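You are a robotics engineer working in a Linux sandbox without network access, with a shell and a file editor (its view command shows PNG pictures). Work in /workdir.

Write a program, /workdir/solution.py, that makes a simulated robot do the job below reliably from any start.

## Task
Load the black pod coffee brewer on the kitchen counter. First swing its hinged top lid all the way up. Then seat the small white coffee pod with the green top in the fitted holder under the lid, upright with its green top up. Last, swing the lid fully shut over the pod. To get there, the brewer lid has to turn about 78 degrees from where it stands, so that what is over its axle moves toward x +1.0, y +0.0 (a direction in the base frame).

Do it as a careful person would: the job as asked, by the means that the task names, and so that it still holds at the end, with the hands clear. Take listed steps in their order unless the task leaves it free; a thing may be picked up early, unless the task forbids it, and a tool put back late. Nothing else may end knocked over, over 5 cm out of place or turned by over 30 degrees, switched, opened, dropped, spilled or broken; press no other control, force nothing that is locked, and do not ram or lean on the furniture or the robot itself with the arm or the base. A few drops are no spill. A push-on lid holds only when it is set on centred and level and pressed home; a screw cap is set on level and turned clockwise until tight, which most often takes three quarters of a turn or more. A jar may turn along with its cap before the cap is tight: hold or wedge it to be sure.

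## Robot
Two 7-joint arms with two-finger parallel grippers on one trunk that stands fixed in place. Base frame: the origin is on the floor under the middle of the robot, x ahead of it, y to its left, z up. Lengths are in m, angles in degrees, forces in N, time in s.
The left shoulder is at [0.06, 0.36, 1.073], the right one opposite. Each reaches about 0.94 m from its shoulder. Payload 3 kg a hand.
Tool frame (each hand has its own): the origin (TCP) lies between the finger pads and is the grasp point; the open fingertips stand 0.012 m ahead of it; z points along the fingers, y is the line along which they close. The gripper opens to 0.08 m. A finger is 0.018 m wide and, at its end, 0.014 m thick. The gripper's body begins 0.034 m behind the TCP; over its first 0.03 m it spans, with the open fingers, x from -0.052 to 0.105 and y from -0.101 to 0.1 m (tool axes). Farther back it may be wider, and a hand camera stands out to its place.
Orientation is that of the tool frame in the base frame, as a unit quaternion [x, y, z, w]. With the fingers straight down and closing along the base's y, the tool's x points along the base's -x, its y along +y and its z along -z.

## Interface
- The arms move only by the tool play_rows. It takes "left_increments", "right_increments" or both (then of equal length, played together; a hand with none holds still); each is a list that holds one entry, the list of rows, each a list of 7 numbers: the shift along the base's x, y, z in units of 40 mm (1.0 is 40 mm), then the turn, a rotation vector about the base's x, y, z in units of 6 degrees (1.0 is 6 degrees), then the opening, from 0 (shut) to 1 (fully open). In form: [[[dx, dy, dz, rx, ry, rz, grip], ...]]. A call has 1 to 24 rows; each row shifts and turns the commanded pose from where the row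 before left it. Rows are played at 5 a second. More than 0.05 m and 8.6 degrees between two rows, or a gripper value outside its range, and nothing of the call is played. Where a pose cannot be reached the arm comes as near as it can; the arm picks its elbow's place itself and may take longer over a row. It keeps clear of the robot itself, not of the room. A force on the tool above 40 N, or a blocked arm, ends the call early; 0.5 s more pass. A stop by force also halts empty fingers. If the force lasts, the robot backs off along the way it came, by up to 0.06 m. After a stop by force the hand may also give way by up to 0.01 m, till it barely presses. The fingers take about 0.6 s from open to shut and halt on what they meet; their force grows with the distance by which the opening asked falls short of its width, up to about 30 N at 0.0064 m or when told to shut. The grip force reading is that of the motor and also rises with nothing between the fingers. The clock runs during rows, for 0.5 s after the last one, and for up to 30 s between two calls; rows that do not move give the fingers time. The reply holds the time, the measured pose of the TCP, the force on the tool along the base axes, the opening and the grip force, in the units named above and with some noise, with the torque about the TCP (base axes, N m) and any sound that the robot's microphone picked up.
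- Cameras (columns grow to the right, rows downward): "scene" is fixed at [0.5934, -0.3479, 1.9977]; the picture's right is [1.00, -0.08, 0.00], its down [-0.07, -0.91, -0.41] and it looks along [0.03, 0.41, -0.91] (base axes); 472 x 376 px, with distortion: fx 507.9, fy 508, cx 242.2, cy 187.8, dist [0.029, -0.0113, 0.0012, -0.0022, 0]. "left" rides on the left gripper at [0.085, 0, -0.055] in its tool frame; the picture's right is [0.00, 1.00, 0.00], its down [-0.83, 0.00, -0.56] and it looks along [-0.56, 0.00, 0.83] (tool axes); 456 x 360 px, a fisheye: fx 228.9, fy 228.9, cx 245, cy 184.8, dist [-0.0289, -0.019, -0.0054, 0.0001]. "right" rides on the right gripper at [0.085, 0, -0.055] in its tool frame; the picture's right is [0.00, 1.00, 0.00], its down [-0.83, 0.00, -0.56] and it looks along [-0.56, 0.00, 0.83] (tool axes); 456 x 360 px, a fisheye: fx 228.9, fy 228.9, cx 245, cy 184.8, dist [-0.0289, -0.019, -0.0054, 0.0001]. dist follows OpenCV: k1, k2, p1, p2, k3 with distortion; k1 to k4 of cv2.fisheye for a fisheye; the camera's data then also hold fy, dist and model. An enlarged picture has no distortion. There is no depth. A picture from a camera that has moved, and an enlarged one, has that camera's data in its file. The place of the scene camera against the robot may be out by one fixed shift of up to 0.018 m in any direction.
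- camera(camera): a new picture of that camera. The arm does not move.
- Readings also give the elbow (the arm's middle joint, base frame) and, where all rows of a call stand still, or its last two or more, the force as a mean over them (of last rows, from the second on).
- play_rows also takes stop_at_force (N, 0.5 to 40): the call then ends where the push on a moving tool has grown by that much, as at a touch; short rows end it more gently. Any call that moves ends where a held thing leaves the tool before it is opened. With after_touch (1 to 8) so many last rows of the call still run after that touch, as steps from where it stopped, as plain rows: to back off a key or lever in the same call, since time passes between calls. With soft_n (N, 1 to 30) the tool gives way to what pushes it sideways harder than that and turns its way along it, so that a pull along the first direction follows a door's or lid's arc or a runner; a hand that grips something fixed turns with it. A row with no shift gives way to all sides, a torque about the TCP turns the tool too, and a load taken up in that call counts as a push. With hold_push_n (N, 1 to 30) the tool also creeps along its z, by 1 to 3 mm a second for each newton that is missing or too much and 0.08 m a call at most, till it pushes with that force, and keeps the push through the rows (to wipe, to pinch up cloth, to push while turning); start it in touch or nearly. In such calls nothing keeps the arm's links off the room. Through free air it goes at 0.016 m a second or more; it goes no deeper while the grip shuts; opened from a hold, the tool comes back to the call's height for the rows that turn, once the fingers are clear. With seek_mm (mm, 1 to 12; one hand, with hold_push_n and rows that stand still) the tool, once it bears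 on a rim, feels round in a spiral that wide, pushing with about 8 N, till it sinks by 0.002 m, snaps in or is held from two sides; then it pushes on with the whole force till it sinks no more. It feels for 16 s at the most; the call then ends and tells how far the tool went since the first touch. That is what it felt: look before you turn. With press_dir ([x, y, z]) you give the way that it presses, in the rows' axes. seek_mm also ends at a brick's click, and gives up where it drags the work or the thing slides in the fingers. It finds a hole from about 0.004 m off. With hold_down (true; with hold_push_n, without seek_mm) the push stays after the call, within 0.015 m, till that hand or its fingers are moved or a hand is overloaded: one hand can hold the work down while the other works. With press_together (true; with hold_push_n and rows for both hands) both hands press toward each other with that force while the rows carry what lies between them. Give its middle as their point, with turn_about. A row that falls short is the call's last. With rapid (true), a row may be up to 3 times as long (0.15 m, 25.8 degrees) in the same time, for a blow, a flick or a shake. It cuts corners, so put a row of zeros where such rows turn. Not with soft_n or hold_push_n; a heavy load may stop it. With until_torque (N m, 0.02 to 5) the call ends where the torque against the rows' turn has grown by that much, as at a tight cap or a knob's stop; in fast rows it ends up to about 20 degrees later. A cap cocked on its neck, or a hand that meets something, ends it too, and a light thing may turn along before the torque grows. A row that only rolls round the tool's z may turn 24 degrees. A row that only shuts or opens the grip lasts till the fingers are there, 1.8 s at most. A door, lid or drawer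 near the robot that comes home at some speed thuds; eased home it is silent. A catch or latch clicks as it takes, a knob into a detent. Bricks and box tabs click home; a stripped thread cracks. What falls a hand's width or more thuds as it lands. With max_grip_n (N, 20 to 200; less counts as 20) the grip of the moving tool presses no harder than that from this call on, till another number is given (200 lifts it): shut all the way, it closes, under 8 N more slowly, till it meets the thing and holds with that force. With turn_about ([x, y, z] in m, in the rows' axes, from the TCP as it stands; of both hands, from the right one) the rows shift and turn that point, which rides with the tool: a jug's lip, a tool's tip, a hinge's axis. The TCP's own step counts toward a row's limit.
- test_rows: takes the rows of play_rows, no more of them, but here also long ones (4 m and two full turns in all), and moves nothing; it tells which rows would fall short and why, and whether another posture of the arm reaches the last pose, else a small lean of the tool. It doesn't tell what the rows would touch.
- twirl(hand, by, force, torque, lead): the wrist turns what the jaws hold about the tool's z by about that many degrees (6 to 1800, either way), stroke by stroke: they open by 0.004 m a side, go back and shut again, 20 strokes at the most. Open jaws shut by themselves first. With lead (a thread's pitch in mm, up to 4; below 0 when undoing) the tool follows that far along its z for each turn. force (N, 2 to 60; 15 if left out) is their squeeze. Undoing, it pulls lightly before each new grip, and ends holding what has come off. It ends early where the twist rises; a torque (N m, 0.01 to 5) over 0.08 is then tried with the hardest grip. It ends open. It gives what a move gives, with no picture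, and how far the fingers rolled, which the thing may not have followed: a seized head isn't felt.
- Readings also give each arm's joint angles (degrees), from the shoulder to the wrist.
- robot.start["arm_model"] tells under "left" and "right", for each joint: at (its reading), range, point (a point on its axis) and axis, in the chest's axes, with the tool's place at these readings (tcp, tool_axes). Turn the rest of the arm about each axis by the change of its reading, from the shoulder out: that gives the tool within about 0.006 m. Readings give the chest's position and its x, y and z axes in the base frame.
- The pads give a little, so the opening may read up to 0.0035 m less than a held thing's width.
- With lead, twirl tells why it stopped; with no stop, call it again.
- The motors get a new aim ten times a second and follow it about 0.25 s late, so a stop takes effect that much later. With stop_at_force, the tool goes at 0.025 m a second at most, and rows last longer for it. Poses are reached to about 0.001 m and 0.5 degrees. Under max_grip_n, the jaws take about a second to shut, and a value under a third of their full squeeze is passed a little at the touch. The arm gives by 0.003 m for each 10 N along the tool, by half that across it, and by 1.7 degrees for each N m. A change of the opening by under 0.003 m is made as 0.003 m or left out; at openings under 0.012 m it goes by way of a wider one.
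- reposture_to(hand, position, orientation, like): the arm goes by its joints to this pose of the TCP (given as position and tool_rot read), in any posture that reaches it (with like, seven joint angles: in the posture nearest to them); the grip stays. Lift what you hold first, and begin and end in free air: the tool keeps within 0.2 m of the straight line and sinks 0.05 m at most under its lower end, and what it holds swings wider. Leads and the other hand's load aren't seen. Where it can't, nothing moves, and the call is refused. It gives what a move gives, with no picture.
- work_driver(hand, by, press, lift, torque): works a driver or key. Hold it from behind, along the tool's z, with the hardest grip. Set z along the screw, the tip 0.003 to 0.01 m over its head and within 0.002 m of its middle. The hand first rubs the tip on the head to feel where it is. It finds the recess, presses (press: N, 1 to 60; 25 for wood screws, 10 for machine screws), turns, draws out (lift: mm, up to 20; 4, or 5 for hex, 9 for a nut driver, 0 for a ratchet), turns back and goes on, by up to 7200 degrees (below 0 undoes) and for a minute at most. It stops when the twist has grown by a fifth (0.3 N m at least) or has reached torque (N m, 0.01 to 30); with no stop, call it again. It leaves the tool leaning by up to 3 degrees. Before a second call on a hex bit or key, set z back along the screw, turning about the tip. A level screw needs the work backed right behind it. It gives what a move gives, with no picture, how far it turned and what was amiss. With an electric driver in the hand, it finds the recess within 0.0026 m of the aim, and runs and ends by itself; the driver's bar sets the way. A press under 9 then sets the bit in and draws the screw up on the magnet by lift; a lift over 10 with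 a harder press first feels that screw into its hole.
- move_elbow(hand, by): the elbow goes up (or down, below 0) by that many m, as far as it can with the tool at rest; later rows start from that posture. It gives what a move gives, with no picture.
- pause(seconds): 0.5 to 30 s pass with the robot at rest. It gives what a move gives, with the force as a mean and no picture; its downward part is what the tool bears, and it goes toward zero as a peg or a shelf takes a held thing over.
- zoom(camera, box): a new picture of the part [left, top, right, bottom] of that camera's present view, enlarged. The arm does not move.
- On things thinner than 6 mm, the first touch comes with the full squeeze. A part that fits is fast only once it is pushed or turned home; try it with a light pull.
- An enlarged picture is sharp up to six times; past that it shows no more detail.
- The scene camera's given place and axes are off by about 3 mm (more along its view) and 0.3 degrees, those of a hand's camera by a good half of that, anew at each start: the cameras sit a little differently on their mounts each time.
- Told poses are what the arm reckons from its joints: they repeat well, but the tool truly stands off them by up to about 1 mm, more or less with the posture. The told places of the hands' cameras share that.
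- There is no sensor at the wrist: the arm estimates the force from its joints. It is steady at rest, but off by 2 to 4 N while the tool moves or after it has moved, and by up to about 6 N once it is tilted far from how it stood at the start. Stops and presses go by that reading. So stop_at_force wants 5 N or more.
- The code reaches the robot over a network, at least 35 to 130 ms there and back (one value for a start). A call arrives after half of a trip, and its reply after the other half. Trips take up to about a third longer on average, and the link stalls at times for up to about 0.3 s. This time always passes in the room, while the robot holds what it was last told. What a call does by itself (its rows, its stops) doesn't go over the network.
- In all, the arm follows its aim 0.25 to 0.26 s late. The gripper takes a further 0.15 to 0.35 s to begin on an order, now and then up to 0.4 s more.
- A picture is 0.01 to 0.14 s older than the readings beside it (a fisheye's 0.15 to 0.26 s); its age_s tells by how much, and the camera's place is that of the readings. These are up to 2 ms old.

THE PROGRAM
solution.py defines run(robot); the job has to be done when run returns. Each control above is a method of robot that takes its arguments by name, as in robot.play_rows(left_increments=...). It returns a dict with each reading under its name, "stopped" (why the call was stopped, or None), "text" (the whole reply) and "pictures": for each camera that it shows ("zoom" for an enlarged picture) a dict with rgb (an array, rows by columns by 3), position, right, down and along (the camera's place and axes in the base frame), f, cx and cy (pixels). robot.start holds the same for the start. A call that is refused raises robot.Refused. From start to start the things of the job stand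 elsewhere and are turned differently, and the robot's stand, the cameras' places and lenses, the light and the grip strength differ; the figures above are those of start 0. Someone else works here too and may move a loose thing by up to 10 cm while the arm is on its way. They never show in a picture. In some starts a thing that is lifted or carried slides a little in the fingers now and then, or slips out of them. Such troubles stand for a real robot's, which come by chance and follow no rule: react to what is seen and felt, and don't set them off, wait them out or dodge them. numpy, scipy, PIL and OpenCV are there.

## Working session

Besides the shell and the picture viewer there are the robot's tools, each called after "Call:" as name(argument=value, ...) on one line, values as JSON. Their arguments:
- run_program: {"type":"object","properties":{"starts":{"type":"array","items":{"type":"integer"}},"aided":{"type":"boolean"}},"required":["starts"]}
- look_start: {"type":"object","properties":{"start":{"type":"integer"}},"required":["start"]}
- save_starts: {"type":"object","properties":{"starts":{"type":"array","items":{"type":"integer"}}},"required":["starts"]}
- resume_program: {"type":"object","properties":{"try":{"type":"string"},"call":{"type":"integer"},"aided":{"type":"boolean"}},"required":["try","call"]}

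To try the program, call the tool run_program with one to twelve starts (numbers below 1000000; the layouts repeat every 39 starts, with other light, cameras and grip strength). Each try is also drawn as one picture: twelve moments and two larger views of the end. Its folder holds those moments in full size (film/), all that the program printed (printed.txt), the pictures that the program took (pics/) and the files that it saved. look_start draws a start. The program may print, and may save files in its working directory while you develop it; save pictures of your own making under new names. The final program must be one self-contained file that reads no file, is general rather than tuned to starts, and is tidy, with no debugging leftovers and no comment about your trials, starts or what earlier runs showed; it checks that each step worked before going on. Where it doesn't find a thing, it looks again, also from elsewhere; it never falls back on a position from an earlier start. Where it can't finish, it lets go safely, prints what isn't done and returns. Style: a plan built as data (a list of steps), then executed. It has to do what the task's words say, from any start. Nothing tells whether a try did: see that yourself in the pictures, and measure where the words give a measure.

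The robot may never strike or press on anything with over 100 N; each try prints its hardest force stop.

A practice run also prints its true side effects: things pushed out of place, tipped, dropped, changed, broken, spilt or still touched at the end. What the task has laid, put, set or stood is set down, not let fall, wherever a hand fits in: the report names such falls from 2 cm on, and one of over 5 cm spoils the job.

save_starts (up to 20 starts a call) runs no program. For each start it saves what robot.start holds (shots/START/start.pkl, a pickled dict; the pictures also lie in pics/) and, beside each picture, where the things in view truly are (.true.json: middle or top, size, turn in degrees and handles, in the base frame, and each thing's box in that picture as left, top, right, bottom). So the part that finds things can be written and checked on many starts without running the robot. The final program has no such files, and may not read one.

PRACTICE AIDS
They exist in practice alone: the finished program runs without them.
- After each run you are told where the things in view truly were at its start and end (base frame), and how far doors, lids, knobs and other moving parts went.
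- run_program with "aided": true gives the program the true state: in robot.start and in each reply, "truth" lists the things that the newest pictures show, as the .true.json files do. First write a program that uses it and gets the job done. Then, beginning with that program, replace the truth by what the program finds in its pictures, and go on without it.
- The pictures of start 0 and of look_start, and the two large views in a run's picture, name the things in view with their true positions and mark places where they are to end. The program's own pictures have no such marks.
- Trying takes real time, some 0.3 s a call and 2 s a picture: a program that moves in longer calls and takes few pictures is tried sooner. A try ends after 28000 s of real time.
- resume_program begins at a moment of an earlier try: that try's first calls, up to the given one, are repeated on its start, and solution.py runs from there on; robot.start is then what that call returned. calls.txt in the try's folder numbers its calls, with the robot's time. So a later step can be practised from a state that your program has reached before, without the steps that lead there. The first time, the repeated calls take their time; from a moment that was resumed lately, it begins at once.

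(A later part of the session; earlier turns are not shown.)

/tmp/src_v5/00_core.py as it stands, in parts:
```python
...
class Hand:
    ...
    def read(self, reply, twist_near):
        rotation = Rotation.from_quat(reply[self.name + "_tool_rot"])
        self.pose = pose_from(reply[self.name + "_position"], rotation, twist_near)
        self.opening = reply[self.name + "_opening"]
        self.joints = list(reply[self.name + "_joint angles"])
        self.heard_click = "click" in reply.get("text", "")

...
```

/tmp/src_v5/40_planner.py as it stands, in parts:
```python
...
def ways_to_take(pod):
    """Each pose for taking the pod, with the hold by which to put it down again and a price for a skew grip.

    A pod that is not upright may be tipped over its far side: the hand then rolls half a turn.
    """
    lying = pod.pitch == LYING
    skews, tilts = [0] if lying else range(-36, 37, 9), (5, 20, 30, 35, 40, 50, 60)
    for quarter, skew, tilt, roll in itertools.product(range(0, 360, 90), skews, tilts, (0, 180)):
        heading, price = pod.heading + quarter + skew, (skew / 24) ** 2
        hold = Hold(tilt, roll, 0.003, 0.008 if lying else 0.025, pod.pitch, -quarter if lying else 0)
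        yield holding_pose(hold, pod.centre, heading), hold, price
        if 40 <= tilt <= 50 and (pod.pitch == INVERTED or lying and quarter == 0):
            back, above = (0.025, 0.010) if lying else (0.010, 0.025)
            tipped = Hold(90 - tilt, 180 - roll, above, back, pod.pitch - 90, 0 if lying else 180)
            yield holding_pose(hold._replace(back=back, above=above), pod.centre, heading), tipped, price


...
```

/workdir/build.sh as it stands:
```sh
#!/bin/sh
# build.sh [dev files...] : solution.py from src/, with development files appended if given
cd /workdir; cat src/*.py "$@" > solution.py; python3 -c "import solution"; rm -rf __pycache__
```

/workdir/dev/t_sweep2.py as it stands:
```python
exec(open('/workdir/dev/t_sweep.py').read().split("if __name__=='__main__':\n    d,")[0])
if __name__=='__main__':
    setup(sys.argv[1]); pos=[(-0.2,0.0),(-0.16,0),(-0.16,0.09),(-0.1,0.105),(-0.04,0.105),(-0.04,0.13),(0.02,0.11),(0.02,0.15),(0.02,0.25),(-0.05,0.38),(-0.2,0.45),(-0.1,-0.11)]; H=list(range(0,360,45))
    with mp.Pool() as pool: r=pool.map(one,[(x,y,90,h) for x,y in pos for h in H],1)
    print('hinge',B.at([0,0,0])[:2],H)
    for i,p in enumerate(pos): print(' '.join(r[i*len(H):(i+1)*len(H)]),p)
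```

```bash
cd /workdir && python3 - <<'EOF'
def sub(path, old, new):
    s=open(path).read(); assert s.count(old)==1,(path,old); open(path,'w').write(s.replace(old,new))
P='src/40_planner.py'
sub(P,'''    skews, tilts = [0] if lying else range(-36, 37, 9), (5, 20, 30, 35, 40, 50, 60)
''','''    skews, tilts = range(-30, 31, 15) if lying else range(-36, 37, 9), (5, 20, 30, 35, 40, 50, 60)
''')
sub(P,'''lying and quarter == 0):''','''lying and quarter == skew == 0):''')
EOF
time python3 dev/t_sweep2.py 026_start23
```

```text
hinge [ 0.845 -0.12 ] [0, 45, 90, 135, 180, 225, 270, 315]
s s . . . . . s (-0.2, 0.0)
s . . . . . . . (-0.16, 0)
s . . . . . . s (-0.16, 0.09)
. . . . . . . s (-0.1, 0.105)
. . . . . . . . (-0.04, 0.105)
. . . . . . . s (-0.04, 0.13)
N N N N N N N s (0.02, 0.11)
s . . . . . . s (0.02, 0.15)
s . . . . . . . (0.02, 0.25)
s s . . . . . . (-0.05, 0.38)
s s . . . . . . (-0.2, 0.45)
. . . . . . . . (-0.1, -0.11)
real	2m6.088s
user	4m7.412s
sys	0m0.243s
```

```bash
cd /workdir && ./build.sh && awk 'length>120' src/*.py; grep -n -i -E "truth|pickle|spy|open\(" solution.py; wc -l solution.py; python -c "import ast;ast.parse(open('solution.py').read())"; ls runs | tail -5
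```

```text
1253 solution.py
027_start91
027_start93
027_start94
028_start86
029_start86
```

```bash
cd /workdir && cat solution.py | head -520
```

```text
"""Load a pod coffee brewer: swing the lid up, seat the pod in its holder, swing the lid shut.

Lengths are in m, angles in degrees. A tool pose is six numbers: the TCP's position, the lean of
the fingers from straight down toward x and toward y, and the twist about the fingers.
"""
import contextlib
import copy
import functools
import itertools
import math
from collections import namedtuple

import cv2
import numpy as np
from scipy import ndimage, optimize, signal
from scipy.spatial.transform import Rotation

UP = np.array([0.0, 0.0, 1.0])
FINGERS_DOWN = Rotation.from_quat([0, 1, 0, 0])
FULL_OPENING = 0.08
FINGERTIP_REACH = 0.012
ROWS_PER_CALL = 24
LOOKOUTS = {1: np.array([0.38, 0.3, 1.33]), -1: np.array([0.38, -0.2, 1.33])}


class Trouble(Exception):
    """Something did not go as planned."""


# ---------------------------------------------------------------- poses

def turn(axis, angle):
    return Rotation.from_euler(axis, angle, degrees=True)


def unit(vectors):
    return vectors / np.linalg.norm(vectors, axis=-1, keepdims=True)


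def wrapped(angle, period=360):
    return (angle + period / 2) % period - period / 2


def level_direction(heading):
    return np.array([math.cos(math.radians(heading)), math.sin(math.radians(heading)), 0.0])


def heading_of(vector):
    return math.degrees(math.atan2(vector[1], vector[0]))


def make_pose(position, tilt, heading=0.0, roll=0.0):
    """Fingers tilted toward a heading; at roll 0 the camera rides on the hand's low side."""
    return np.array([*position, *(tilt * level_direction(heading)[:2]), roll - heading])


def shifted(pose, shift):
    return pose + np.array([*shift, 0, 0, 0])


def rotation_of(poses):
    nothing = np.zeros_like(poses[..., 5])
    lean = np.stack([poses[..., 4], -poses[..., 3], nothing], axis=-1)
    twist = np.stack([nothing, nothing, poses[..., 5]], axis=-1)
    return Rotation.from_rotvec(np.radians(lean)) * FINGERS_DOWN * Rotation.from_rotvec(np.radians(twist))


def backed(pose, distance):
    return shifted(pose, -distance * rotation_of(pose).apply(UP))


def pose_from(position, rotation, twist_near):
    fingers = rotation.apply(UP)
    tilt = math.degrees(math.acos(np.clip(-fingers[2], -1, 1)))
    pose = np.array([*position, *(tilt * level_direction(heading_of(fingers))[:2]), 0.0])
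    twist = math.degrees((rotation_of(pose).inv() * rotation).as_rotvec()[2])
    pose[5] = twist_near + wrapped(twist - twist_near)
    return pose


def subdivided(path, step, swing):
    """The path's poses with more between them, no farther apart than step and swing."""
    poses = [path[0]]
    for start, end in zip(path, path[1:]):
        change = end - start
        angle = np.linalg.norm(change[3:5]) + abs(change[5])
        count = math.ceil(max(np.linalg.norm(change[:3]) / step, angle / swing, 1))
        poses.extend(np.linspace(start, end, count + 1)[1:])
    return np.array(poses)


# ---------------------------------------------------------------- cameras and hands

class View:
    """A picture together with the camera that took it."""

    def __init__(self, picture):
        self.rgb = np.asarray(picture["rgb"], np.float32)
        self.origin = np.array(picture["position"], float)
        self.axes = np.array([picture["right"], picture["down"], picture["along"]], float)
        self.focal = np.array([picture["f"], picture.get("fy", picture["f"])], float)
        self.centre = np.array([picture["cx"], picture["cy"]], float)
        self.dist = np.array(picture.get("dist", np.zeros(5)), float)
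        self.fisheye = picture.get("model") == "fisheye"

    def halved(self):
        half = copy.copy(self)
        half.rgb = cv2.resize(self.rgb, None, fx=0.5, fy=0.5, interpolation=cv2.INTER_AREA)
        half.focal, half.centre = self.focal / 2, (self.centre - 0.5) / 2
        return half

    def project(self, points):
        local = (points - self.origin) @ self.axes.T
        flat = local[..., :2] / np.maximum(local[..., 2:], 1e-4)
        radius = np.maximum(np.linalg.norm(flat, axis=-1, keepdims=True), 1e-9)
        if self.fisheye:
            angle = np.arctan(radius)
            flat = flat * angle / radius * np.polyval([*self.dist[::-1], 1], angle ** 2)
        elif self.dist.any():
            flat = flat * np.polyval([self.dist[1], self.dist[0], 1], np.minimum(radius, 1) ** 2)
        return flat * self.focal + self.centre

    def rays(self, pixels):
        flat = ((np.asarray(pixels, float) - self.centre) / self.focal).reshape(-1, 1, 2)
        undistort = cv2.fisheye.undistortPoints if self.fisheye else cv2.undistortPoints
        flat = undistort(flat, np.eye(3), self.dist).reshape(-1, 2)
        return unit(np.column_stack([flat, np.ones(len(flat))]) @ self.axes)

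    def on_level(self, pixels, height):
        """Where the pixels' rays meet the level plane at this height."""
        rays = self.rays(pixels)
        return self.origin + rays * ((height - self.origin[2]) / np.minimum(rays[:, 2:], -1e-3))

    def sample(self, image, points, outside=0.0):
        pixels = self.project(points)
        return ndimage.map_coordinates(image, [pixels[..., 1], pixels[..., 0]], order=1, cval=outside)

    def cover(self, shapes):
        """How much of each pixel these convex shapes cover; each is given by its corners."""
        canvas = np.zeros(self.rgb.shape[:2], np.uint8)
        for corners in shapes:
            pixels = np.clip(self.project(corners), -2000, 2000) * 16
            cv2.fillConvexPoly(canvas, cv2.convexHull(pixels.astype(np.int32)), 255, cv2.LINE_AA, 4)
        return canvas.astype(np.float32) / 255

    def tint(self, channel, *others):
        """How far one colour channel stands above the others, as a share of itself."""
        rgb = cv2.GaussianBlur(self.rgb, (0, 0), 0.8)
        return (rgb[..., channel] - rgb[..., others].max(axis=-1)) / (rgb[..., channel] + 10)


class Camera:
    """A camera that is fixed in the room, or one that rides on a hand."""

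    def __init__(self, robot, name, hand=None):
        self.robot, self.name, self.hand = robot, name, hand
        self.model = View(robot.start["pictures"][name])
        if hand:
            into_tool = rotation_of(hand.pose).inv()
            self.mount = into_tool.apply([self.model.origin - hand.pose[:3], *self.model.axes])

    def look(self):
        return View(self.robot.camera(camera=self.name)["pictures"][self.name])

    def close_up(self, point, radius):
        """An enlarged picture of the ball with this radius about the point."""
        model = self.model
        if self.hand:
            mount = rotation_of(self.hand.pose).apply(self.mount)
            model.origin, model.axes = self.hand.pose[:3] + mount[0], mount[1:]
        size = np.array(model.rgb.shape[1::-1])
        half = model.focal[0] * math.atan2(radius, np.linalg.norm(point - model.origin))
        half = np.clip(half, 20, size.min() / 2 - 1)
        middle = np.clip(model.project(point), half, size - half - 1)
        box = [int(round(edge)) for edge in (*(middle - half), *(middle + half))]
        return View(self.robot.zoom(camera=self.name, box=box)["pictures"]["zoom"])

    def finger_shapes(self):
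        """The corners of a box round each finger that rides along with the camera."""
        if not self.hand:
            return []
        inner, pose = self.hand.opening / 2 - 0.0005, self.hand.pose
        corners = np.array(list(itertools.product([-0.01, 0.01], [inner, inner + 0.02], [-0.03, 0.014])))
        return [pose[:3] + rotation_of(pose).apply(corners * [1, side, 1]) for side in (-1, 1)]


class Hand:
    """One arm with its gripper and its camera."""

    def __init__(self, robot, name):
        self.robot, self.name = robot, name
        self.side = 1 if name == "left" else -1
        self.shoulder = np.array([0.06, 0.36 * self.side, 1.073])
        self.lookout = make_pose(LOOKOUTS[self.side], 20)
        self.read(robot.start, twist_near=0.0)
        self.easy_joints = self.joints
        self.asked_opening = FULL_OPENING
        self.camera = Camera(robot, name, self)

    def read(self, reply, twist_near):
        rotation = Rotation.from_quat(reply[self.name + "_tool_rot"])
        self.pose = pose_from(reply[self.name + "_position"], rotation, twist_near)
        self.opening = reply[self.name + "_opening"]
        self.joints = list(reply[self.name + "_joint angles"])
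        self.heard_click = "click" in reply.get("text", "")

    def is_at(self, pose):
        miss = self.pose - pose
        return np.linalg.norm(miss[:3]) < 0.008 and np.abs(miss[3:]).max() < 4

    def easy_twist(self, poses):
        """The twist at the middle of the wrist's range when the tool is at these poses."""
        outward = poses[..., :2] - self.shoulder[:2]
        return 68 * self.side - np.degrees(np.arctan2(outward[..., 1], outward[..., 0]))

    def unwound(self, poses):
        """The same poses, with the twists by which the wrist reaches them."""
        poses, easy = np.array(poses), self.easy_twist(np.asarray(poses))
        poses[..., 5] = easy + wrapped(poses[..., 5] - easy)
        return poses

    def rows(self, poses):
        rotations = rotation_of(poses)
        turns = np.degrees((rotations[1:] * rotations[:-1].inv()).as_rotvec())
        grips = np.full(len(turns), self.asked_opening / FULL_OPENING)
        rows = np.column_stack([np.diff(poses[:, :3], axis=0) / 0.04, turns / 6, grips])
        return {self.name + "_increments": [rows.tolist()]}

    def play(self, path, step, swing, **options):
        """Goes through the poses in rows of this size; returns why it was stopped, if it was."""
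        poses = subdivided([self.pose, *path], step, swing)
        for first in range(0, len(poses) - 1, ROWS_PER_CALL):
            part = poses[first:first + ROWS_PER_CALL + 1]
            reply = self.robot.play_rows(**self.rows(part), **options)
            self.read(reply, twist_near=part[:, 5].mean())
            if reply["stopped"]:
                return reply["stopped"]
        return None

    def move(self, *path, step=0.035):
        """Goes through the poses, and makes sure that it has arrived."""
        stopped = self.play([*path, path[-1]], step, 8)
        if stopped or not self.is_at(path[-1]):
            raise Trouble(f"the {self.name} hand did not arrive ({stopped or 'out of reach'})")

    def feel(self, *path, force, step=0.004):
        """Goes slowly through the poses till something resists; returns whether it did."""
        return bool(self.play(path, step, 3, stop_at_force=force))

    def set_opening(self, opening):
        """Drives the fingers with a gentle force; returns the opening at which they come to rest."""
        self.asked_opening = float(np.clip(opening, 0, FULL_OPENING))
        self.play([self.pose] * 3, 1, 1, max_grip_n=20)
        return self.opening

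    def can_follow(self, path):
        poses = subdivided([self.pose, *path], 0.3, 45)
        try:
            return "every row is in reach" in self.robot.test_rows(**self.rows(poses))
        except self.robot.Refused:
            return False

    def is_wound_up(self):
        return abs(self.joints[0] - self.easy_joints[0]) > 45

    def swing_to_lookout(self):
        """Goes to the lookout by the joints, which unwinds the arm. The hand must be in free air."""
        reply = self.robot.reposture_to(hand=self.name, position=self.lookout[:3].tolist(), like=self.easy_joints,
                                        orientation=rotation_of(self.lookout).as_quat().tolist())
        self.read(reply, twist_near=self.lookout[5])


# ---------------------------------------------------------------- the brewer

HANDLE_LIKENESS = 1.0


class Brewer:
    """The brewer's build and place. Its frame: on the counter under the hinge, x toward its back."""

    HINGE = np.array([0.0, 0.0, 0.262])
    GREEN_LAMP = np.array([-0.116, 0.0, 0.210])
    LAMP_SPACING = 0.02
    LAMP_SIZE = 0.0055
    BAR = np.array([-0.139, 0.0, 0.001])
    BAR_RADIUS = 0.00525
    LID_UP = 80.0
    TRAY_HEIGHT = 0.027
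    DECK_HEIGHT = 0.25
    HOLDER = np.array([-0.06, 0.0, 0.2])
    BODY_BOXES = np.array([
        [[-0.116, -0.070, 0.180], [0.060, 0.070, DECK_HEIGHT]],   # head
        [[-0.131, -0.056, 0.208], [-0.116, 0.056, 0.236]],        # button and dial
        [[-0.005, -0.075, 0.000], [0.200, 0.075, 0.280]],         # column and tank
        [[-0.135, -0.080, 0.000], [0.000, 0.080, TRAY_HEIGHT]]])  # drip tray
    LID_BOXES = np.array([
        [[-0.118, -0.065, -0.011], [0.005, 0.065, 0.011]],        # lid, about the hinge
        [[-0.145, -0.044, -0.005], [-0.118, 0.044, 0.007]]])      # handle

    def __init__(self, lamp, heading=0.0, lid=0.0):
        self.lamp, self.heading, self.lid = np.array(lamp), heading, lid

    @property
    def counter_height(self):
        return self.lamp[2] - self.GREEN_LAMP[2]

    def at(self, local):
        return self.lamp + (np.asarray(local) - self.GREEN_LAMP) @ turn("z", self.heading).as_matrix().T

    def local(self, points):
        return self.GREEN_LAMP + (points - self.lamp) @ turn("z", self.heading).as_matrix()

    def bar(self, angle):
        return self.at(self.HINGE + turn("y", angle).apply(self.BAR))

    def bar_angle(self, point):
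        arm = self.local(point) - self.HINGE
        return math.degrees(math.atan2(arm[2], -arm[0]) - math.atan2(self.BAR[2], -self.BAR[0]))

    def distance(self, points):
        """How far the points are from the brewer; below zero inside it."""
        body = self.local(points)
        lid = (body - self.HINGE) @ turn("y", self.lid).as_matrix()
        return np.minimum(box_distance(body, self.BODY_BOXES), box_distance(lid, self.LID_BOXES))

    def hides(self, point, eye):
        return self.distance(np.linspace(eye, point, 200)).min() < 0

    def resting_places(self, eye, ray, above):
        """Points of the ray that lie this far above the deck, the tray or the counter, with that height."""
        for level, box in ((self.DECK_HEIGHT, 0), (self.TRAY_HEIGHT, 3), (0.0, None)):
            height = self.counter_height + level
            point = eye + ray * (height + above - eye[2]) / min(ray[2], -1e-3)
            supported = box is None or box_distance(self.local(point - above * UP), self.BODY_BOXES[[box]]) < 0.005
            if supported and not self.hides(point, eye):
                yield point, height


def box_distance(points, boxes):
    nearest = np.inf
    for low, high in boxes:
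        beyond = np.maximum(low - points, points - high)
        outside = np.linalg.norm(np.maximum(beyond, 0), axis=-1)
        nearest = np.minimum(nearest, outside + np.minimum(beyond.max(axis=-1), 0))
    return nearest


def blobs(mask, least_area):
    """The middle and the area of each patch in the mask."""
    _, _, stats, middles = cv2.connectedComponentsWithStats(mask.astype(np.uint8))
    return [(middle, area) for middle, area in zip(middles[1:], stats[1:, cv2.CC_STAT_AREA]) if area >= least_area]


def meeting_point(lines):
    """The point nearest to all the lines, each an origin and a direction."""
    across = [np.eye(3) - np.outer(direction, direction) for _, direction in lines]
    return np.linalg.solve(sum(across), sum(m @ origin for m, (origin, _) in zip(across, lines)))


def coloured_spots(view, channel, *others):
    """The patches in which one colour channel stands out from the surroundings, cut at half their strength."""
    rgb = cv2.GaussianBlur(view.rgb, (0, 0), 0.8)
    excess = rgb[..., channel] - rgb[..., others].max(axis=-1)
    excess -= cv2.medianBlur(np.clip(excess + 128, 0, 255).astype(np.uint8), 51) - 128.0
    peak = cv2.dilate(excess, np.ones((9, 9)))
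    return blobs((excess > peak / 2) & (peak > 10) & (view.tint(channel, *others) > 0.08), 5)


def lamp_lines(view):
    """Two lines through the green lamp, from the sight of it and of the blue lamp over it; or None."""
    best, least_error = None, 1.0
    spots = itertools.product(coloured_spots(view, 1, 0, 2), coloured_spots(view, 2, 0, 1))
    for (green, green_area), (blue, blue_area) in spots:
        shades = [view.rgb[round(row), round(column)].max() for column, row in (green, blue, (green + blue) / 2)]
        if np.linalg.norm(green - blue) < 5 or shades[2] > 0.8 * min(shades[:2]):
            continue
        to_green, to_blue = view.rays([green, blue])
        lines = [(view.origin, to_green), (view.origin - Brewer.LAMP_SPACING * UP, to_blue)]
        offset = meeting_point(lines) - view.origin
        distance = offset @ to_green
        if not 0.05 < distance < 1.0:
            continue
        widths = np.sqrt(np.array([green_area, blue_area]) * 4 / math.pi)
        blurred_width = math.hypot(Brewer.LAMP_SIZE * view.focal[0] / distance, 3)
        error = max(np.linalg.norm(offset - distance * to_green) / 0.0015,
                    np.abs(np.log(widths / blurred_width)).max() / 0.6)
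        if error < least_error:
            best, least_error = lines, error
    return best


def handle_likeness(view, brewer, angle):
    """How well the picture shows a light bar with two sharp edges before a black lid at this angle."""
    def shades(points):
        return np.log(8 + np.stack([view.sample(view.rgb[..., c], points) for c in range(3)], axis=-1))

    middle, along = brewer.bar(angle), level_direction(brewer.heading + 90)
    across = Brewer.BAR_RADIUS * unit(np.cross(along, middle - view.origin))
    lines = middle + np.outer([-1.25, -0.75, 0, 0.75, 1.25], across)
    bar = shades(lines[:, None] + np.outer(np.linspace(-0.027, 0.027, 12), along))
    lid_front = list(itertools.product([-0.11], [-0.055, 0.055], [-0.004, 0, 0.004]))
    lid = shades(brewer.at(Brewer.HINGE + turn("y", angle).apply(lid_front)))
    edges = np.linalg.norm(np.median(bar[[1, 3]] - bar[[0, 4]], axis=1), axis=-1)
    return math.sqrt(edges.prod()) + 1.5 * (bar[1:4].mean() - np.percentile(lid.mean(axis=1), 70))


def heading_from_handle(view):
    """Which way the brewer faces, from a view down on its lamps and its shut lid's handle."""
    lamp, headings = meeting_point(lamp_lines(view)), np.arange(-30, 30.1, 0.5)
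    scores = np.array([max(handle_likeness(view, Brewer(lamp, heading), angle) for angle in np.arange(-2, 2.1, 0.25))
                       for heading in headings])
    return float(np.average(headings, weights=np.maximum(scores - scores.max() + 0.5, 0)))


# ---------------------------------------------------------------- the pod

UPRIGHT, LYING, INVERTED = 0, 90, 180
POD_LIKENESS, SURE_POD_LIKENESS = 0.6, 0.82


class Pod:
    """The pod's shape and place. Pitch tips its foot toward the heading; it grips best in line with that."""

    HEIGHT = 0.044
    GRIP_WIDTH = 0.03
    ROUND = np.array([level_direction(angle) for angle in range(0, 360, 20)])
    CUP = np.vstack([0.017 * ROUND - 0.022 * UP, 0.0214 * ROUND + 0.019 * UP])
    RIM = np.vstack([0.0243 * ROUND + 0.019 * UP, 0.0243 * ROUND + 0.022 * UP])
    TOP_RADIUS = 0.023
    TOP = TOP_RADIUS * ROUND + 0.022 * UP

    def __init__(self, centre, pitch, heading, support=-math.inf):
        self.centre, self.pitch, self.heading, self.support = np.array(centre), pitch, heading, support
        self.matrix = Rotation.from_euler("yz", [-pitch, heading], degrees=True).as_matrix()

    @classmethod
    def resting(cls, place, support, pitch, heading):
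        height = cls.GRIP_WIDTH if pitch == LYING else cls.HEIGHT
        return cls([place[0], place[1], support + height / 2], pitch, heading, support)

    def rests_like(self, other):
        swing = wrapped(self.heading - other.heading, 360 if self.pitch == LYING else 90)
        return self.pitch == other.pitch and (abs(swing) < 10 or self.pitch == INVERTED)

    def at(self, local):
        return self.centre + local @ self.matrix.T

    def mask(self, view, parts, scale=1.0):
        """How much of each pixel these parts of the pod cover."""
        floor = [-math.inf, -math.inf, self.support - (scale - 1) * self.GRIP_WIDTH / 2]
        return view.cover([np.maximum(self.at(part * scale), floor) for part in parts])

    def shows_top(self, view):
        return (view.origin - self.at(self.HEIGHT / 2 * UP)) @ self.matrix[:, 2] > 0


class PodMatcher:
    """Compares drawings of the pod with a close-up picture."""

    def __init__(self, view, fingers=()):
        self.sharp, self.view = view, view.halved()
        self.visible = 1 - self.view.cover(fingers)
        green = np.clip((self.view.tint(1, 0, 2) - 0.06) / 0.12, 0, 1)
        green = cv2.morphologyEx(green, cv2.MORPH_CLOSE, cv2.getStructuringElement(cv2.MORPH_ELLIPSE, (13, 13)))
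        pale = cv2.GaussianBlur(np.log(self.view.rgb.min(axis=-1) + 12), (0, 0), 0.8)
        ground = ndimage.percentile_filter(cv2.resize(pale, (19, 19), interpolation=cv2.INTER_AREA), 35, 11)
        lighter = pale - cv2.resize(ground, pale.shape[::-1])
        white = np.minimum(np.clip((lighter - 0.2) / 0.35, 0, 1), 1 - green)
        edges = np.tanh(np.hypot(*np.gradient(pale)) / 0.12)
        self.features = np.array([white, green, 1 - green, edges])

    def weights(self, pod):
        """What each feature of each pixel counts for or against this pod."""
        whole = pod.mask(self.view, [Pod.CUP, Pod.RIM])
        halo = pod.mask(self.view, [Pod.CUP, Pod.RIM], 1.3) - whole
        top = pod.mask(self.view, [Pod.TOP] if pod.shows_top(self.view) else [])
        cup, top, halo, outline = np.array([whole - top, top, halo, whole * (1 - whole)]) * self.visible
        colours = np.array([cup - 0.5 * halo, top - cup - halo, -top]) / max(cup.sum() + top.sum(), 400)
        return np.array([*(0.65 * colours), 0.35 * outline / max(outline.sum(), 10)])

    def score(self, pod):
        """About 1 for a perfect likeness, about 0 for none."""
        return float(np.vdot(self.weights(pod), self.features))

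    def slid_to_best(self, pod):
        """The pod, moved along its support by up to a quarter of the picture to where it fits best."""
        scores = signal.fftconvolve(self.features, self.weights(pod)[:, ::-1, ::-1], "same", (1, 2)).sum(axis=0)
        shifts = (np.indices(scores.shape).reshape(2, -1).T - np.array(scores.shape) // 2)[:, ::-1]
        near = np.linalg.norm(shifts, axis=1) < max(scores.shape) / 4
        pixel = self.view.project(pod.centre) + shifts[near][scores.ravel()[near].argmax()]
        return Pod(self.view.on_level(pixel, pod.centre[2])[0], pod.pitch, pod.heading, pod.support)

    def fit(self, build, steps, rounds=70):
        """The best of the pods build(*changes), with its score; steps are the first changes to try."""
        corners = np.vstack([np.zeros(len(steps)), np.diag(steps)])
        best = optimize.minimize(lambda changes: -self.score(build(*changes)), corners[0], method="Nelder-Mead",
                                 options={"initial_simplex": corners, "maxfev": rounds})
        return -best.fun, build(*best.x)

    def refit(self, pod):
        def moved(dx, dy, swing=0.0):
            return Pod(pod.centre + [dx, dy, 0], pod.pitch, pod.heading + swing, pod.support)
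        return self.fit(moved, [0.004, 0.004, 15] if pod.pitch == LYING else [0.004, 0.004])

    def resting_pod(self, place, support):
        """The pod that best explains the picture near this place, standing or lying, with its score."""
        attitudes = [(UPRIGHT, 0), (INVERTED, 0)] + [(LYING, heading) for heading in range(0, 360, 30)]
        rough = [Pod.resting(place, support, *attitude) for attitude in attitudes]
        for _ in range(2):
            rough = [max(pod, self.slid_to_best(pod), key=self.score) for pod in rough]
        score, pod = max(map(self.refit, sorted(rough, key=self.score)[-4:]), key=lambda found: found[0])
        if pod.pitch == UPRIGHT:
            pod = Pod(pod.centre, UPRIGHT, self.lettering_heading(pod), support)
        return score, pod

    def hanging_pod(self, place, heading):
        """The pod that best explains the picture near this place, upright unless it clearly leans, with its score."""
        def refit(pod, steps):
            def moved(dx, dy, dz, pitch=0.0):
                return Pod(pod.centre + [dx, dy, dz], pod.pitch + pitch, heading)
```

```bash
cd /workdir && sed -n 520,880p solution.py
```

```text
                return Pod(pod.centre + [dx, dy, dz], pod.pitch + pitch, heading)
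            return self.fit(moved, steps, 120)

        rough = [Pod(place + ahead * level_direction(heading), UPRIGHT, heading) for ahead in (-0.01, 0, 0.008)]
        upright = leaning = max((refit(pod, [0.005, 0.003, 0.005]) for pod in rough), key=lambda found: found[0])
        for _ in range(2):
            leaning = refit(leaning[1], [0.005, 0.003, 0.005, 8])
        return leaning if abs(leaning[1].pitch) > 8 else upright

    def lettering_heading(self, pod):
        """The direction of the print on the top, which runs along the sides that the fingers hold best."""
        spots = np.mgrid[-0.019:0.019:60j, -0.019:0.019:60j].reshape(2, -1).T
        spots = spots[np.linalg.norm(spots, axis=1) < 0.019]
        points = pod.centre + np.column_stack([spots, np.full(len(spots), Pod.HEIGHT / 2)])
        pale = self.sharp.sample(self.sharp.rgb.min(axis=-1), points)
        letters = spots[pale >= np.percentile(pale, 90)]
        return heading_of(np.linalg.eigh(np.cov(letters.T))[1][:, 1])


def counter_colour(view, brewer):
    beside = np.mgrid[-0.13:0.05:10j, -0.4:0.4:40j, 0:0:1j].reshape(3, -1).T
    points = brewer.at(beside[np.abs(beside[:, 1]) > 0.1])
    return np.array([np.nanmedian(view.sample(view.rgb[..., c], points, np.nan)) for c in range(3)])


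def pod_hints(view, brewer):
    """Places, each with its support's height, where a green or white patch has the pod's size. Green first."""
    green = view.tint(1, 0, 2) > 0.15
    white = view.rgb.min(axis=-1) > 2.2 * counter_colour(view, brewer).min()
    hints = []
    for mask, above, least in ((green, 0.035, 0.1), (white | green, 0.02, 0.45)):
        for middle, area in sorted(blobs(mask, 8), key=lambda blob: -blob[1]):
            for place, support in brewer.resting_places(view.origin, view.rays(middle)[0], above):
                size = area / (Pod.HEIGHT * view.focal[0] / np.linalg.norm(place - view.origin)) ** 2
                x, y, _ = brewer.local(place)
                known = any(np.linalg.norm(place - other) < 0.04 for other, _ in hints)
                if least < size < 2.2 and -0.3 < x < 0.35 and abs(y) < 0.9 and not known:
                    hints.append((place, support))
    return hints


# ---------------------------------------------------------------- free space

def box_corners(xs, ys, zs):
    return [[*corner, 0.0] for corner in itertools.product(xs, ys, zs)]


# The hand as balls (x, y, z, radius) in the tool frame: body, camera, wrist, and then the open fingers.
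HAND_BALLS = np.array(
    box_corners([-0.022, 0.022], np.linspace(-0.101, 0.101, 9), [-0.034])
    + box_corners([-0.03, 0.03], np.linspace(-0.101, 0.101, 7), [-0.065, -0.095])
    + box_corners([-0.052, 0.045, 0.065, 0.085, 0.105], [-0.02, 0.02], [-0.035, -0.075])
    + [[0, 0, -0.14, 0.05], [0, 0, -0.185, 0.052], [0, 0, -0.23, 0.056]])
WITH_FINGERS = np.vstack([HAND_BALLS, [
    [0, side * y, z, radius] for side in (-1, 1)
    for y, z, radius in ((0.047, 0.002, 0.009), (0.052, -0.015, 0.011), (0.058, -0.03, 0.012))]])
PARKED_HAND = np.array([[[-0.4, -0.13, -0.05], [0.06, 0.13, 0.6]]])
WRIST_BEHIND_TCP = 0.207
WRIST_OFFSET = 0.088
ARM_LENGTH = 0.71
TWIST_LIMIT = 143


def retreats(pose):
    """Ways out from a pose, each none or one pose: back along the fingers, or level away from where they point."""
    away = [level_direction(heading_of(pose[3:5]) + swing) for swing in (150, 180, 210)]
    return [[], [backed(pose, 0.14)], *([shifted(pose, 0.15 * direction)] for direction in away)]


def candidate_paths(start, goal):
    """Paths to choose from: straight, with a retreat at either end, or round a corner."""
    for way_out, way_in in itertools.product(retreats(start), retreats(goal)):
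        yield [*way_out, *way_in, goal]
    xs, ys, zs = np.array([start[:3], goal[:3]]).T
    for x, y in itertools.product([*xs, min(xs) - 0.06, min(xs) - 0.13], [*ys, ys[0] - 0.07, ys[0] + 0.07, ys.mean()]):
        for z in (zs.mean(), max(zs), max(zs) + 0.06):
            yield [np.array([x, y, z, *(start[3:] + goal[3:]) / 2]), goal]
        for attitude in (start[3:], goal[3:]):
            yield [np.array([x, y, start[2], *attitude]), np.array([x, y, *goal[2:]]), goal]


class Room:
    """The free space over the counter: the brewer is known, all else is carved out of pictures."""

    CELL = 0.01
    LOW, HIGH = np.array([-0.45, -0.9, 0.0]), np.array([0.3, 0.9, 0.34])
    TOP_THICKNESS = 0.022
    OUTLINE_EXCESS = 0.008
    CUPBOARD_ROOM = np.array([[[0.05, -2.0, 0.32], [1.0, 2.0, 2.0]]])

    def __init__(self, brewer, views, pod=None):
        self.brewer = brewer
        axes = [np.arange(low, high, self.CELL) for low, high in zip(self.LOW, self.HIGH)]
        cells = np.stack(np.meshgrid(*axes, indexing="ij"), axis=-1)
        points = brewer.at(cells)
        free = np.any([view.sample(self.bare_counter(view), points) > 0.5 for view in views], axis=0)
        bare_rows = free[:, np.abs(axes[1]) < 0.45, 0].mean(axis=1) > 0.5
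        self.edge = axes[0][np.flatnonzero(~bare_rows & (axes[0] < -0.14)).max(initial=0)] + self.TOP_THICKNESS
        taken = np.logical_and.accumulate(~free, axis=2)
        taken[axes[0] < self.edge + 0.02] = False
        taken[~taken[:, :, 3]] = False
        taken[brewer.distance(points[:, :, 1]) < 0.035] = False
        if pod:
            from_pod = np.linalg.norm((points[:, :, 0] - pod.centre)[..., :2], axis=-1)
            taken[(from_pod < 0.035) | (from_pod < 0.08) & ~taken[:, :, 7]] = False
        inside, outside = ndimage.distance_transform_edt(taken), ndimage.distance_transform_edt(~taken)
        self.clutter = np.where(taken, 0.5 - inside, outside - 0.5) * self.CELL + self.OUTLINE_EXCESS

    def bare_counter(self, view):
        """The pixels that have about the counter's colour, and nearly that of the counter round them."""
        shade = np.log((cv2.GaussianBlur(view.rgb, (0, 0), 0.8) + 8) / (counter_colour(view, self.brewer) + 8))
        light, hue = shade.mean(axis=-1), np.ptp(shade, axis=-1)
        bare = likely = (light < 0.5) & (((light > -0.33) & (hue < 0.35)) | ((light > -0.7) & (hue < 0.14)))
        for _ in range(2):
            around = cv2.GaussianBlur(np.dstack([shade * bare[..., None], bare + 1e-3]), (0, 0), 10)
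            unlike = shade - around[..., :3] / around[..., 3:]
            bare = likely & (np.abs(unlike.mean(axis=-1)) < 0.2) & (np.ptp(unlike, axis=-1) < 0.15)
        patches, _ = ndimage.label(ndimage.binary_opening(ndimage.median_filter(bare, 3), iterations=2))
        bare = (patches > 0) & (np.bincount(patches.ravel())[patches] > 300)
        return ndimage.binary_erosion(bare).astype(np.float32)

    def clutter_gap(self, points):
        cells = np.moveaxis((self.brewer.local(points) - self.LOW) / self.CELL, -1, 0)
        return ndimage.map_coordinates(self.clutter, cells, order=1, mode="nearest")

    def gap(self, points):
        """How far the points are from everything but the counter's top."""
        cupboards = box_distance(self.brewer.local(points), self.CUPBOARD_ROOM)
        return np.min([self.clutter_gap(points), self.brewer.distance(points), cupboards], axis=0)

    def inside_edge(self, points):
        return self.brewer.local(points)[..., 0] - self.edge

    def clear_spots(self):
        """Roomy places on the counter near the brewer to stand the pod on."""
        grid = np.mgrid[0.07:0.13:2j, -0.42:0.42:15j, 0.02:0.02:1j].reshape(3, -1).T
        spots = self.brewer.at(grid + [self.edge, 0, 0])
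        room = np.minimum(self.gap(spots), 0.11)
        return spots[room >= room.max() - 0.015]

    def strain(self, hand, poses, shape=WITH_FINGERS):
        """A price for each pose, which rises as the hand nears things or its reach; over 100 is impossible."""
        matrices = rotation_of(poses).as_matrix()
        fingers = matrices[:, :, 2]
        wrist = poses[:, :3] - WRIST_BEHIND_TCP * fingers
        inward = hand.shoulder - wrist
        along = np.sum(inward * fingers, axis=1)
        across = np.linalg.norm(inward - along[:, None] * fingers, axis=1)
        reach = np.hypot(along, across - WRIST_OFFSET)
        forearm = wrist[:, None] + np.array([[0.09], [0.18]]) * unit(inward + 0.1 * UP)[:, None]
        balls = np.hstack([poses[:, None, :3] + shape[:, :3] @ matrices.transpose(0, 2, 1), forearm])
        radii = np.array([*shape[:, 3], 0.062, 0.062])
        from_other_hand = box_distance(balls - LOOKOUTS[-hand.side], PARKED_HAND)
        gap = (np.minimum(self.gap(balls), from_other_hand) - radii).min(axis=1)
        height = (balls[..., 2] - radii).min(axis=1) - self.brewer.counter_height
        twist = np.abs(poses[:, 5] - hand.easy_twist(poses))
        worries = [(0.04 - gap) / 0.03, (0.02 - gap) / 0.008, (0.012 - height) / 0.015,
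                   (reach - 0.66) / 0.06, (twist - 110) / 20]
        price = np.sum(np.maximum(worries, 0) ** 2, axis=0)
        return price + 100 * ((gap < 0.002) | (height < 0.003) | (reach > ARM_LENGTH) | (twist > TWIST_LIMIT))

    def carrying_risk(self, centres):
        """A price for each place on a carried pod's way: it is best kept low, back from the edge and off the brewer."""
        fall, gap = centres[:, 2] - self.brewer.counter_height, self.brewer.distance(centres)
        worries = [np.minimum((fall - 0.065) / 0.04, 2), (fall + 0.075 - self.inside_edge(centres)) / 0.1,
                   (0.055 - gap) / 0.01]
        least_gap = np.minimum(gap[0] - 0.004 + 0.2 * np.linalg.norm(centres - centres[0], axis=1), 0.03)
        return np.sum(np.maximum(worries, 0), axis=0) + 100 * (gap < least_gap)

    def routes(self, hand, start, goal, laden=False):
        """Ways from one pose to another, the safest first."""
        allowance = self.strain(hand, np.array([start]))[0] // 100 * 100
        priced = []
        for path in candidate_paths(start, goal):
            poses = subdivided([start, *path], 0.02, 10)
            strain = self.strain(hand, poses)
            strain[:4] = np.maximum(strain[:4] - allowance, 0)
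            if laden:
                strain += self.carrying_risk(poses[:, :3] - 0.025 * UP)
            if strain.max() < 100:
                priced.append((np.sum(0.2 + strain), path))
        return [path for _, path in sorted(priced, key=lambda entry: entry[0])]


# ---------------------------------------------------------------- choosing how to move the pod

# How a hand holds the pod: the TCP lies so far back from and above the pod's middle. The pod's
# pitch, and its heading less the hand's, say how the pod then rests.
Hold = namedtuple("Hold", "tilt roll back above pitch swing")
Transfer = namedtuple("Transfer", "price hand pick place hold seats")

HOVER, LIFT = 0.06 * UP, 0.03 * UP
FINGERS_ON_DECK = 0.015
EXTRA_MOVE_PRICE, REPEAT_PRICE = 2.5, 1.2


def holding_pose(hold, centre, heading):
    position = centre - hold.back * level_direction(heading) + hold.above * UP
    return make_pose(position, hold.tilt, heading, hold.roll)


def ways_to_take(pod):
    """Each pose for taking the pod, with the hold by which to put it down again and a price for a skew grip.

    A pod that is not upright may be tipped over its far side: the hand then rolls half a turn.
    """
    lying = pod.pitch == LYING
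    skews, tilts = range(-30, 31, 15) if lying else range(-36, 37, 9), (5, 20, 30, 35, 40, 50, 60)
    for quarter, skew, tilt, roll in itertools.product(range(0, 360, 90), skews, tilts, (0, 180)):
        heading, price = pod.heading + quarter + skew, (skew / 24) ** 2
        hold = Hold(tilt, roll, 0.003, 0.008 if lying else 0.025, pod.pitch, -quarter if lying else 0)
        yield holding_pose(hold, pod.centre, heading), hold, price
        if 40 <= tilt <= 50 and (pod.pitch == INVERTED or lying and quarter == skew == 0):
            back, above = (0.025, 0.010) if lying else (0.010, 0.025)
            tipped = Hold(90 - tilt, 180 - roll, above, back, pod.pitch - 90, 0 if lying else 180)
            yield holding_pose(hold._replace(back=back, above=above), pod.centre, heading), tipped, price


def alike(transfer, other):
    return transfer.hand is other.hand and np.all(np.abs(transfer.pick - other.pick) < [0.012, 0.012, 0.03, 15, 15, 30])


def fit_for_holder(hold):
    return hold.pitch == UPRIGHT and hold.roll == 0 and hold.tilt >= 30


def over_holder(brewer, place):
    """Where the hand waits before it goes down into the holder: clear of the lid, the pod clear of the deck."""
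    return shifted(place, 0.05 * UP - 0.02 * level_direction(brewer.heading))


class Planner:
    """Prices the ways to bring the pod to the holder, or to a place and attitude from which it can get there."""

    def __init__(self, room, hands):
        self.room, self.brewer, self.hands = room, room.brewer, hands
        self.spots = room.clear_spots()
        self.seatings, self.standings, self.price_onward = map(
            functools.cache, (self.seatings, self.standings, self.price_onward))

    def priced(self, hand, poses, lift=HOVER, shape=WITH_FINGERS):
        """The poses as the hand would take them up, with the price of coming straight down to each."""
        poses = hand.unwound(poses)
        strain = np.max([self.room.strain(hand, shifted(poses, share * lift), shape) for share in (0, 0.5, 1)], axis=0)
        easy_lean = unit(poses[:, :2] - hand.shoulder[:2]) * np.linalg.norm(poses[:, 3:5], axis=1, keepdims=True)
        return poses, strain + np.sum((poses[:, 3:5] - easy_lean) ** 2, axis=1) / 45 ** 2

    def seatings(self, hand, hold):
        """The best (price, pose, True) for seating the pod with this hold."""
        if not fit_for_holder(hold):
            return []
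        height = Brewer.DECK_HEIGHT + FINGERS_ON_DECK - hold.above
        centre = self.brewer.at([*Brewer.HOLDER[:2], height])
        swings = np.arange(-20, 21, 5)
        poses = [holding_pose(hold, centre, self.brewer.heading + swing) for swing in swings]
        poses, prices = self.priced(hand, poses, 0.035 * UP, HAND_BALLS)
        prices += (swings / 20) ** 2
        return [(prices.min(), poses[prices.argmin()], True)]

    def standings(self, hand, hold):
        """The best few (price, pose, False) for putting the pod on the counter, with the price of going on."""
        places = list(itertools.product(range(len(self.spots)), range(-105, 106, 15)))
        poses = [holding_pose(hold, self.pod_on_spot(spot, hold.pitch, 0).centre, heading) for spot, heading in places]
        poses, prices = self.priced(hand, poses)
        for index in np.flatnonzero(prices < 100):
            spot, heading = places[index]
            period = 360 if hold.pitch == LYING else 90
            prices[index] += EXTRA_MOVE_PRICE + self.price_onward(spot, hold.pitch, (heading + hold.swing) % period)
        return [(prices[index], poses[index], False) for index in np.argsort(prices)[:2]]

    def pod_on_spot(self, spot, pitch, heading):
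        return Pod.resting(self.spots[spot], self.brewer.counter_height, pitch, heading)

    def price_onward(self, spot, pitch, heading):
        pod = self.pod_on_spot(spot, pitch, heading)
        guess = EXTRA_MOVE_PRICE * (3 + pitch / 90 + (pitch == LYING) * abs(wrapped(heading)) / 180)
        return min([guess] + [transfer.price for transfer in self.transfers(pod, seat_only=True)])

    def transfers(self, pod, seat_only=False):
        """All possible next moves of the pod, the cheapest first."""
        ways = [way for way in ways_to_take(pod) if fit_for_holder(way[1]) or not seat_only]
        found = []
        for hand in self.hands if ways else []:
            picks, prices = self.priced(hand, [pose for pose, _, _ in ways])
            for pick, pick_price, (_, hold, skew_price) in zip(picks, prices, ways):
                if pick_price < 100:
                    places = self.seatings(hand, hold) + ([] if seat_only else self.standings(hand, hold))
                    found += [Transfer(pick_price + skew_price + price, hand, pick, place, hold, seats)
                              for price, place, seats in places if price < 100]
        return sorted(found, key=lambda transfer: transfer.price)


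# ---------------------------------------------------------------- the job

HANDLE_OPENING = 0.024
PAD_GIVE = 0.0007


class Job:
    """What is known about the kitchen, and the actions and checks of which the plan is made."""

    def __init__(self, robot):
        self.hands = [Hand(robot, "left"), Hand(robot, "right")]
        self.scene = Camera(robot, "scene")
        self.brewer = self.room = self.lid_hand = self.carried = None
        self.lamp_sights = []
        self.bar_felt = self.lid_at_stop = False
        self.false_pods = []
        self.tried_transfers = []

    # ------------------------------------------------------------ getting about

    def way(self, hand, start, goal, laden=False, before=(), after=()):
        """A free path from start to goal that the arm can follow, with the poses before and after it; or None."""
        for path in self.room.routes(hand, start, goal, laden)[:4]:
            if hand.can_follow([*before, *path, *after]):
                return path
        return None

    def go(self, hand, goal, laden=False):
        """Takes the hand to a pose, with the other hand out of the way."""
        for other in self.hands:
            if other is not hand:
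                self.park(other)
        path = self.way(hand, hand.pose, goal, laden)
        if not path:
            raise Trouble(f"no free way for the {hand.name} hand")
        hand.move(*path, step=0.045 if laden else 0.035)

    def park(self, hand):
        if hand.is_at(hand.lookout):
            return
        path = self.way(hand, hand.pose, hand.lookout) if self.room else [hand.lookout]
        if path:
            hand.move(*path)
        else:
            hand.play([np.array([*hand.lookout[:2], *hand.pose[2:]])], 0.02, 8)
        if not path or hand.is_wound_up():
            with contextlib.suppress(hand.robot.Refused):
                hand.swing_to_lookout()
        if not hand.is_at(hand.lookout):
            raise Trouble(f"the {hand.name} hand cannot get out of the way")

    def clear_hands(self):
        for hand in self.hands:
            self.park(hand)

    def hands_are_clear(self):
        return all(hand.is_at(hand.lookout) for hand in self.hands)

    def let_go(self):
        """Stands a held pod on the counter, frees the fingers and takes the hands away."""
        if self.carried:
            with contextlib.suppress(Trouble):
                hand, hold = self.carried.hand, self.carried.hold
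                self.check_grip(hand)
                place = Planner(self.room, [hand]).standings(hand, hold)[0][1]
                self.go(hand, shifted(place, LIFT), laden=True)
                self.put_down(hand, place)
            self.carried = None
        for hand in self.hands:
```

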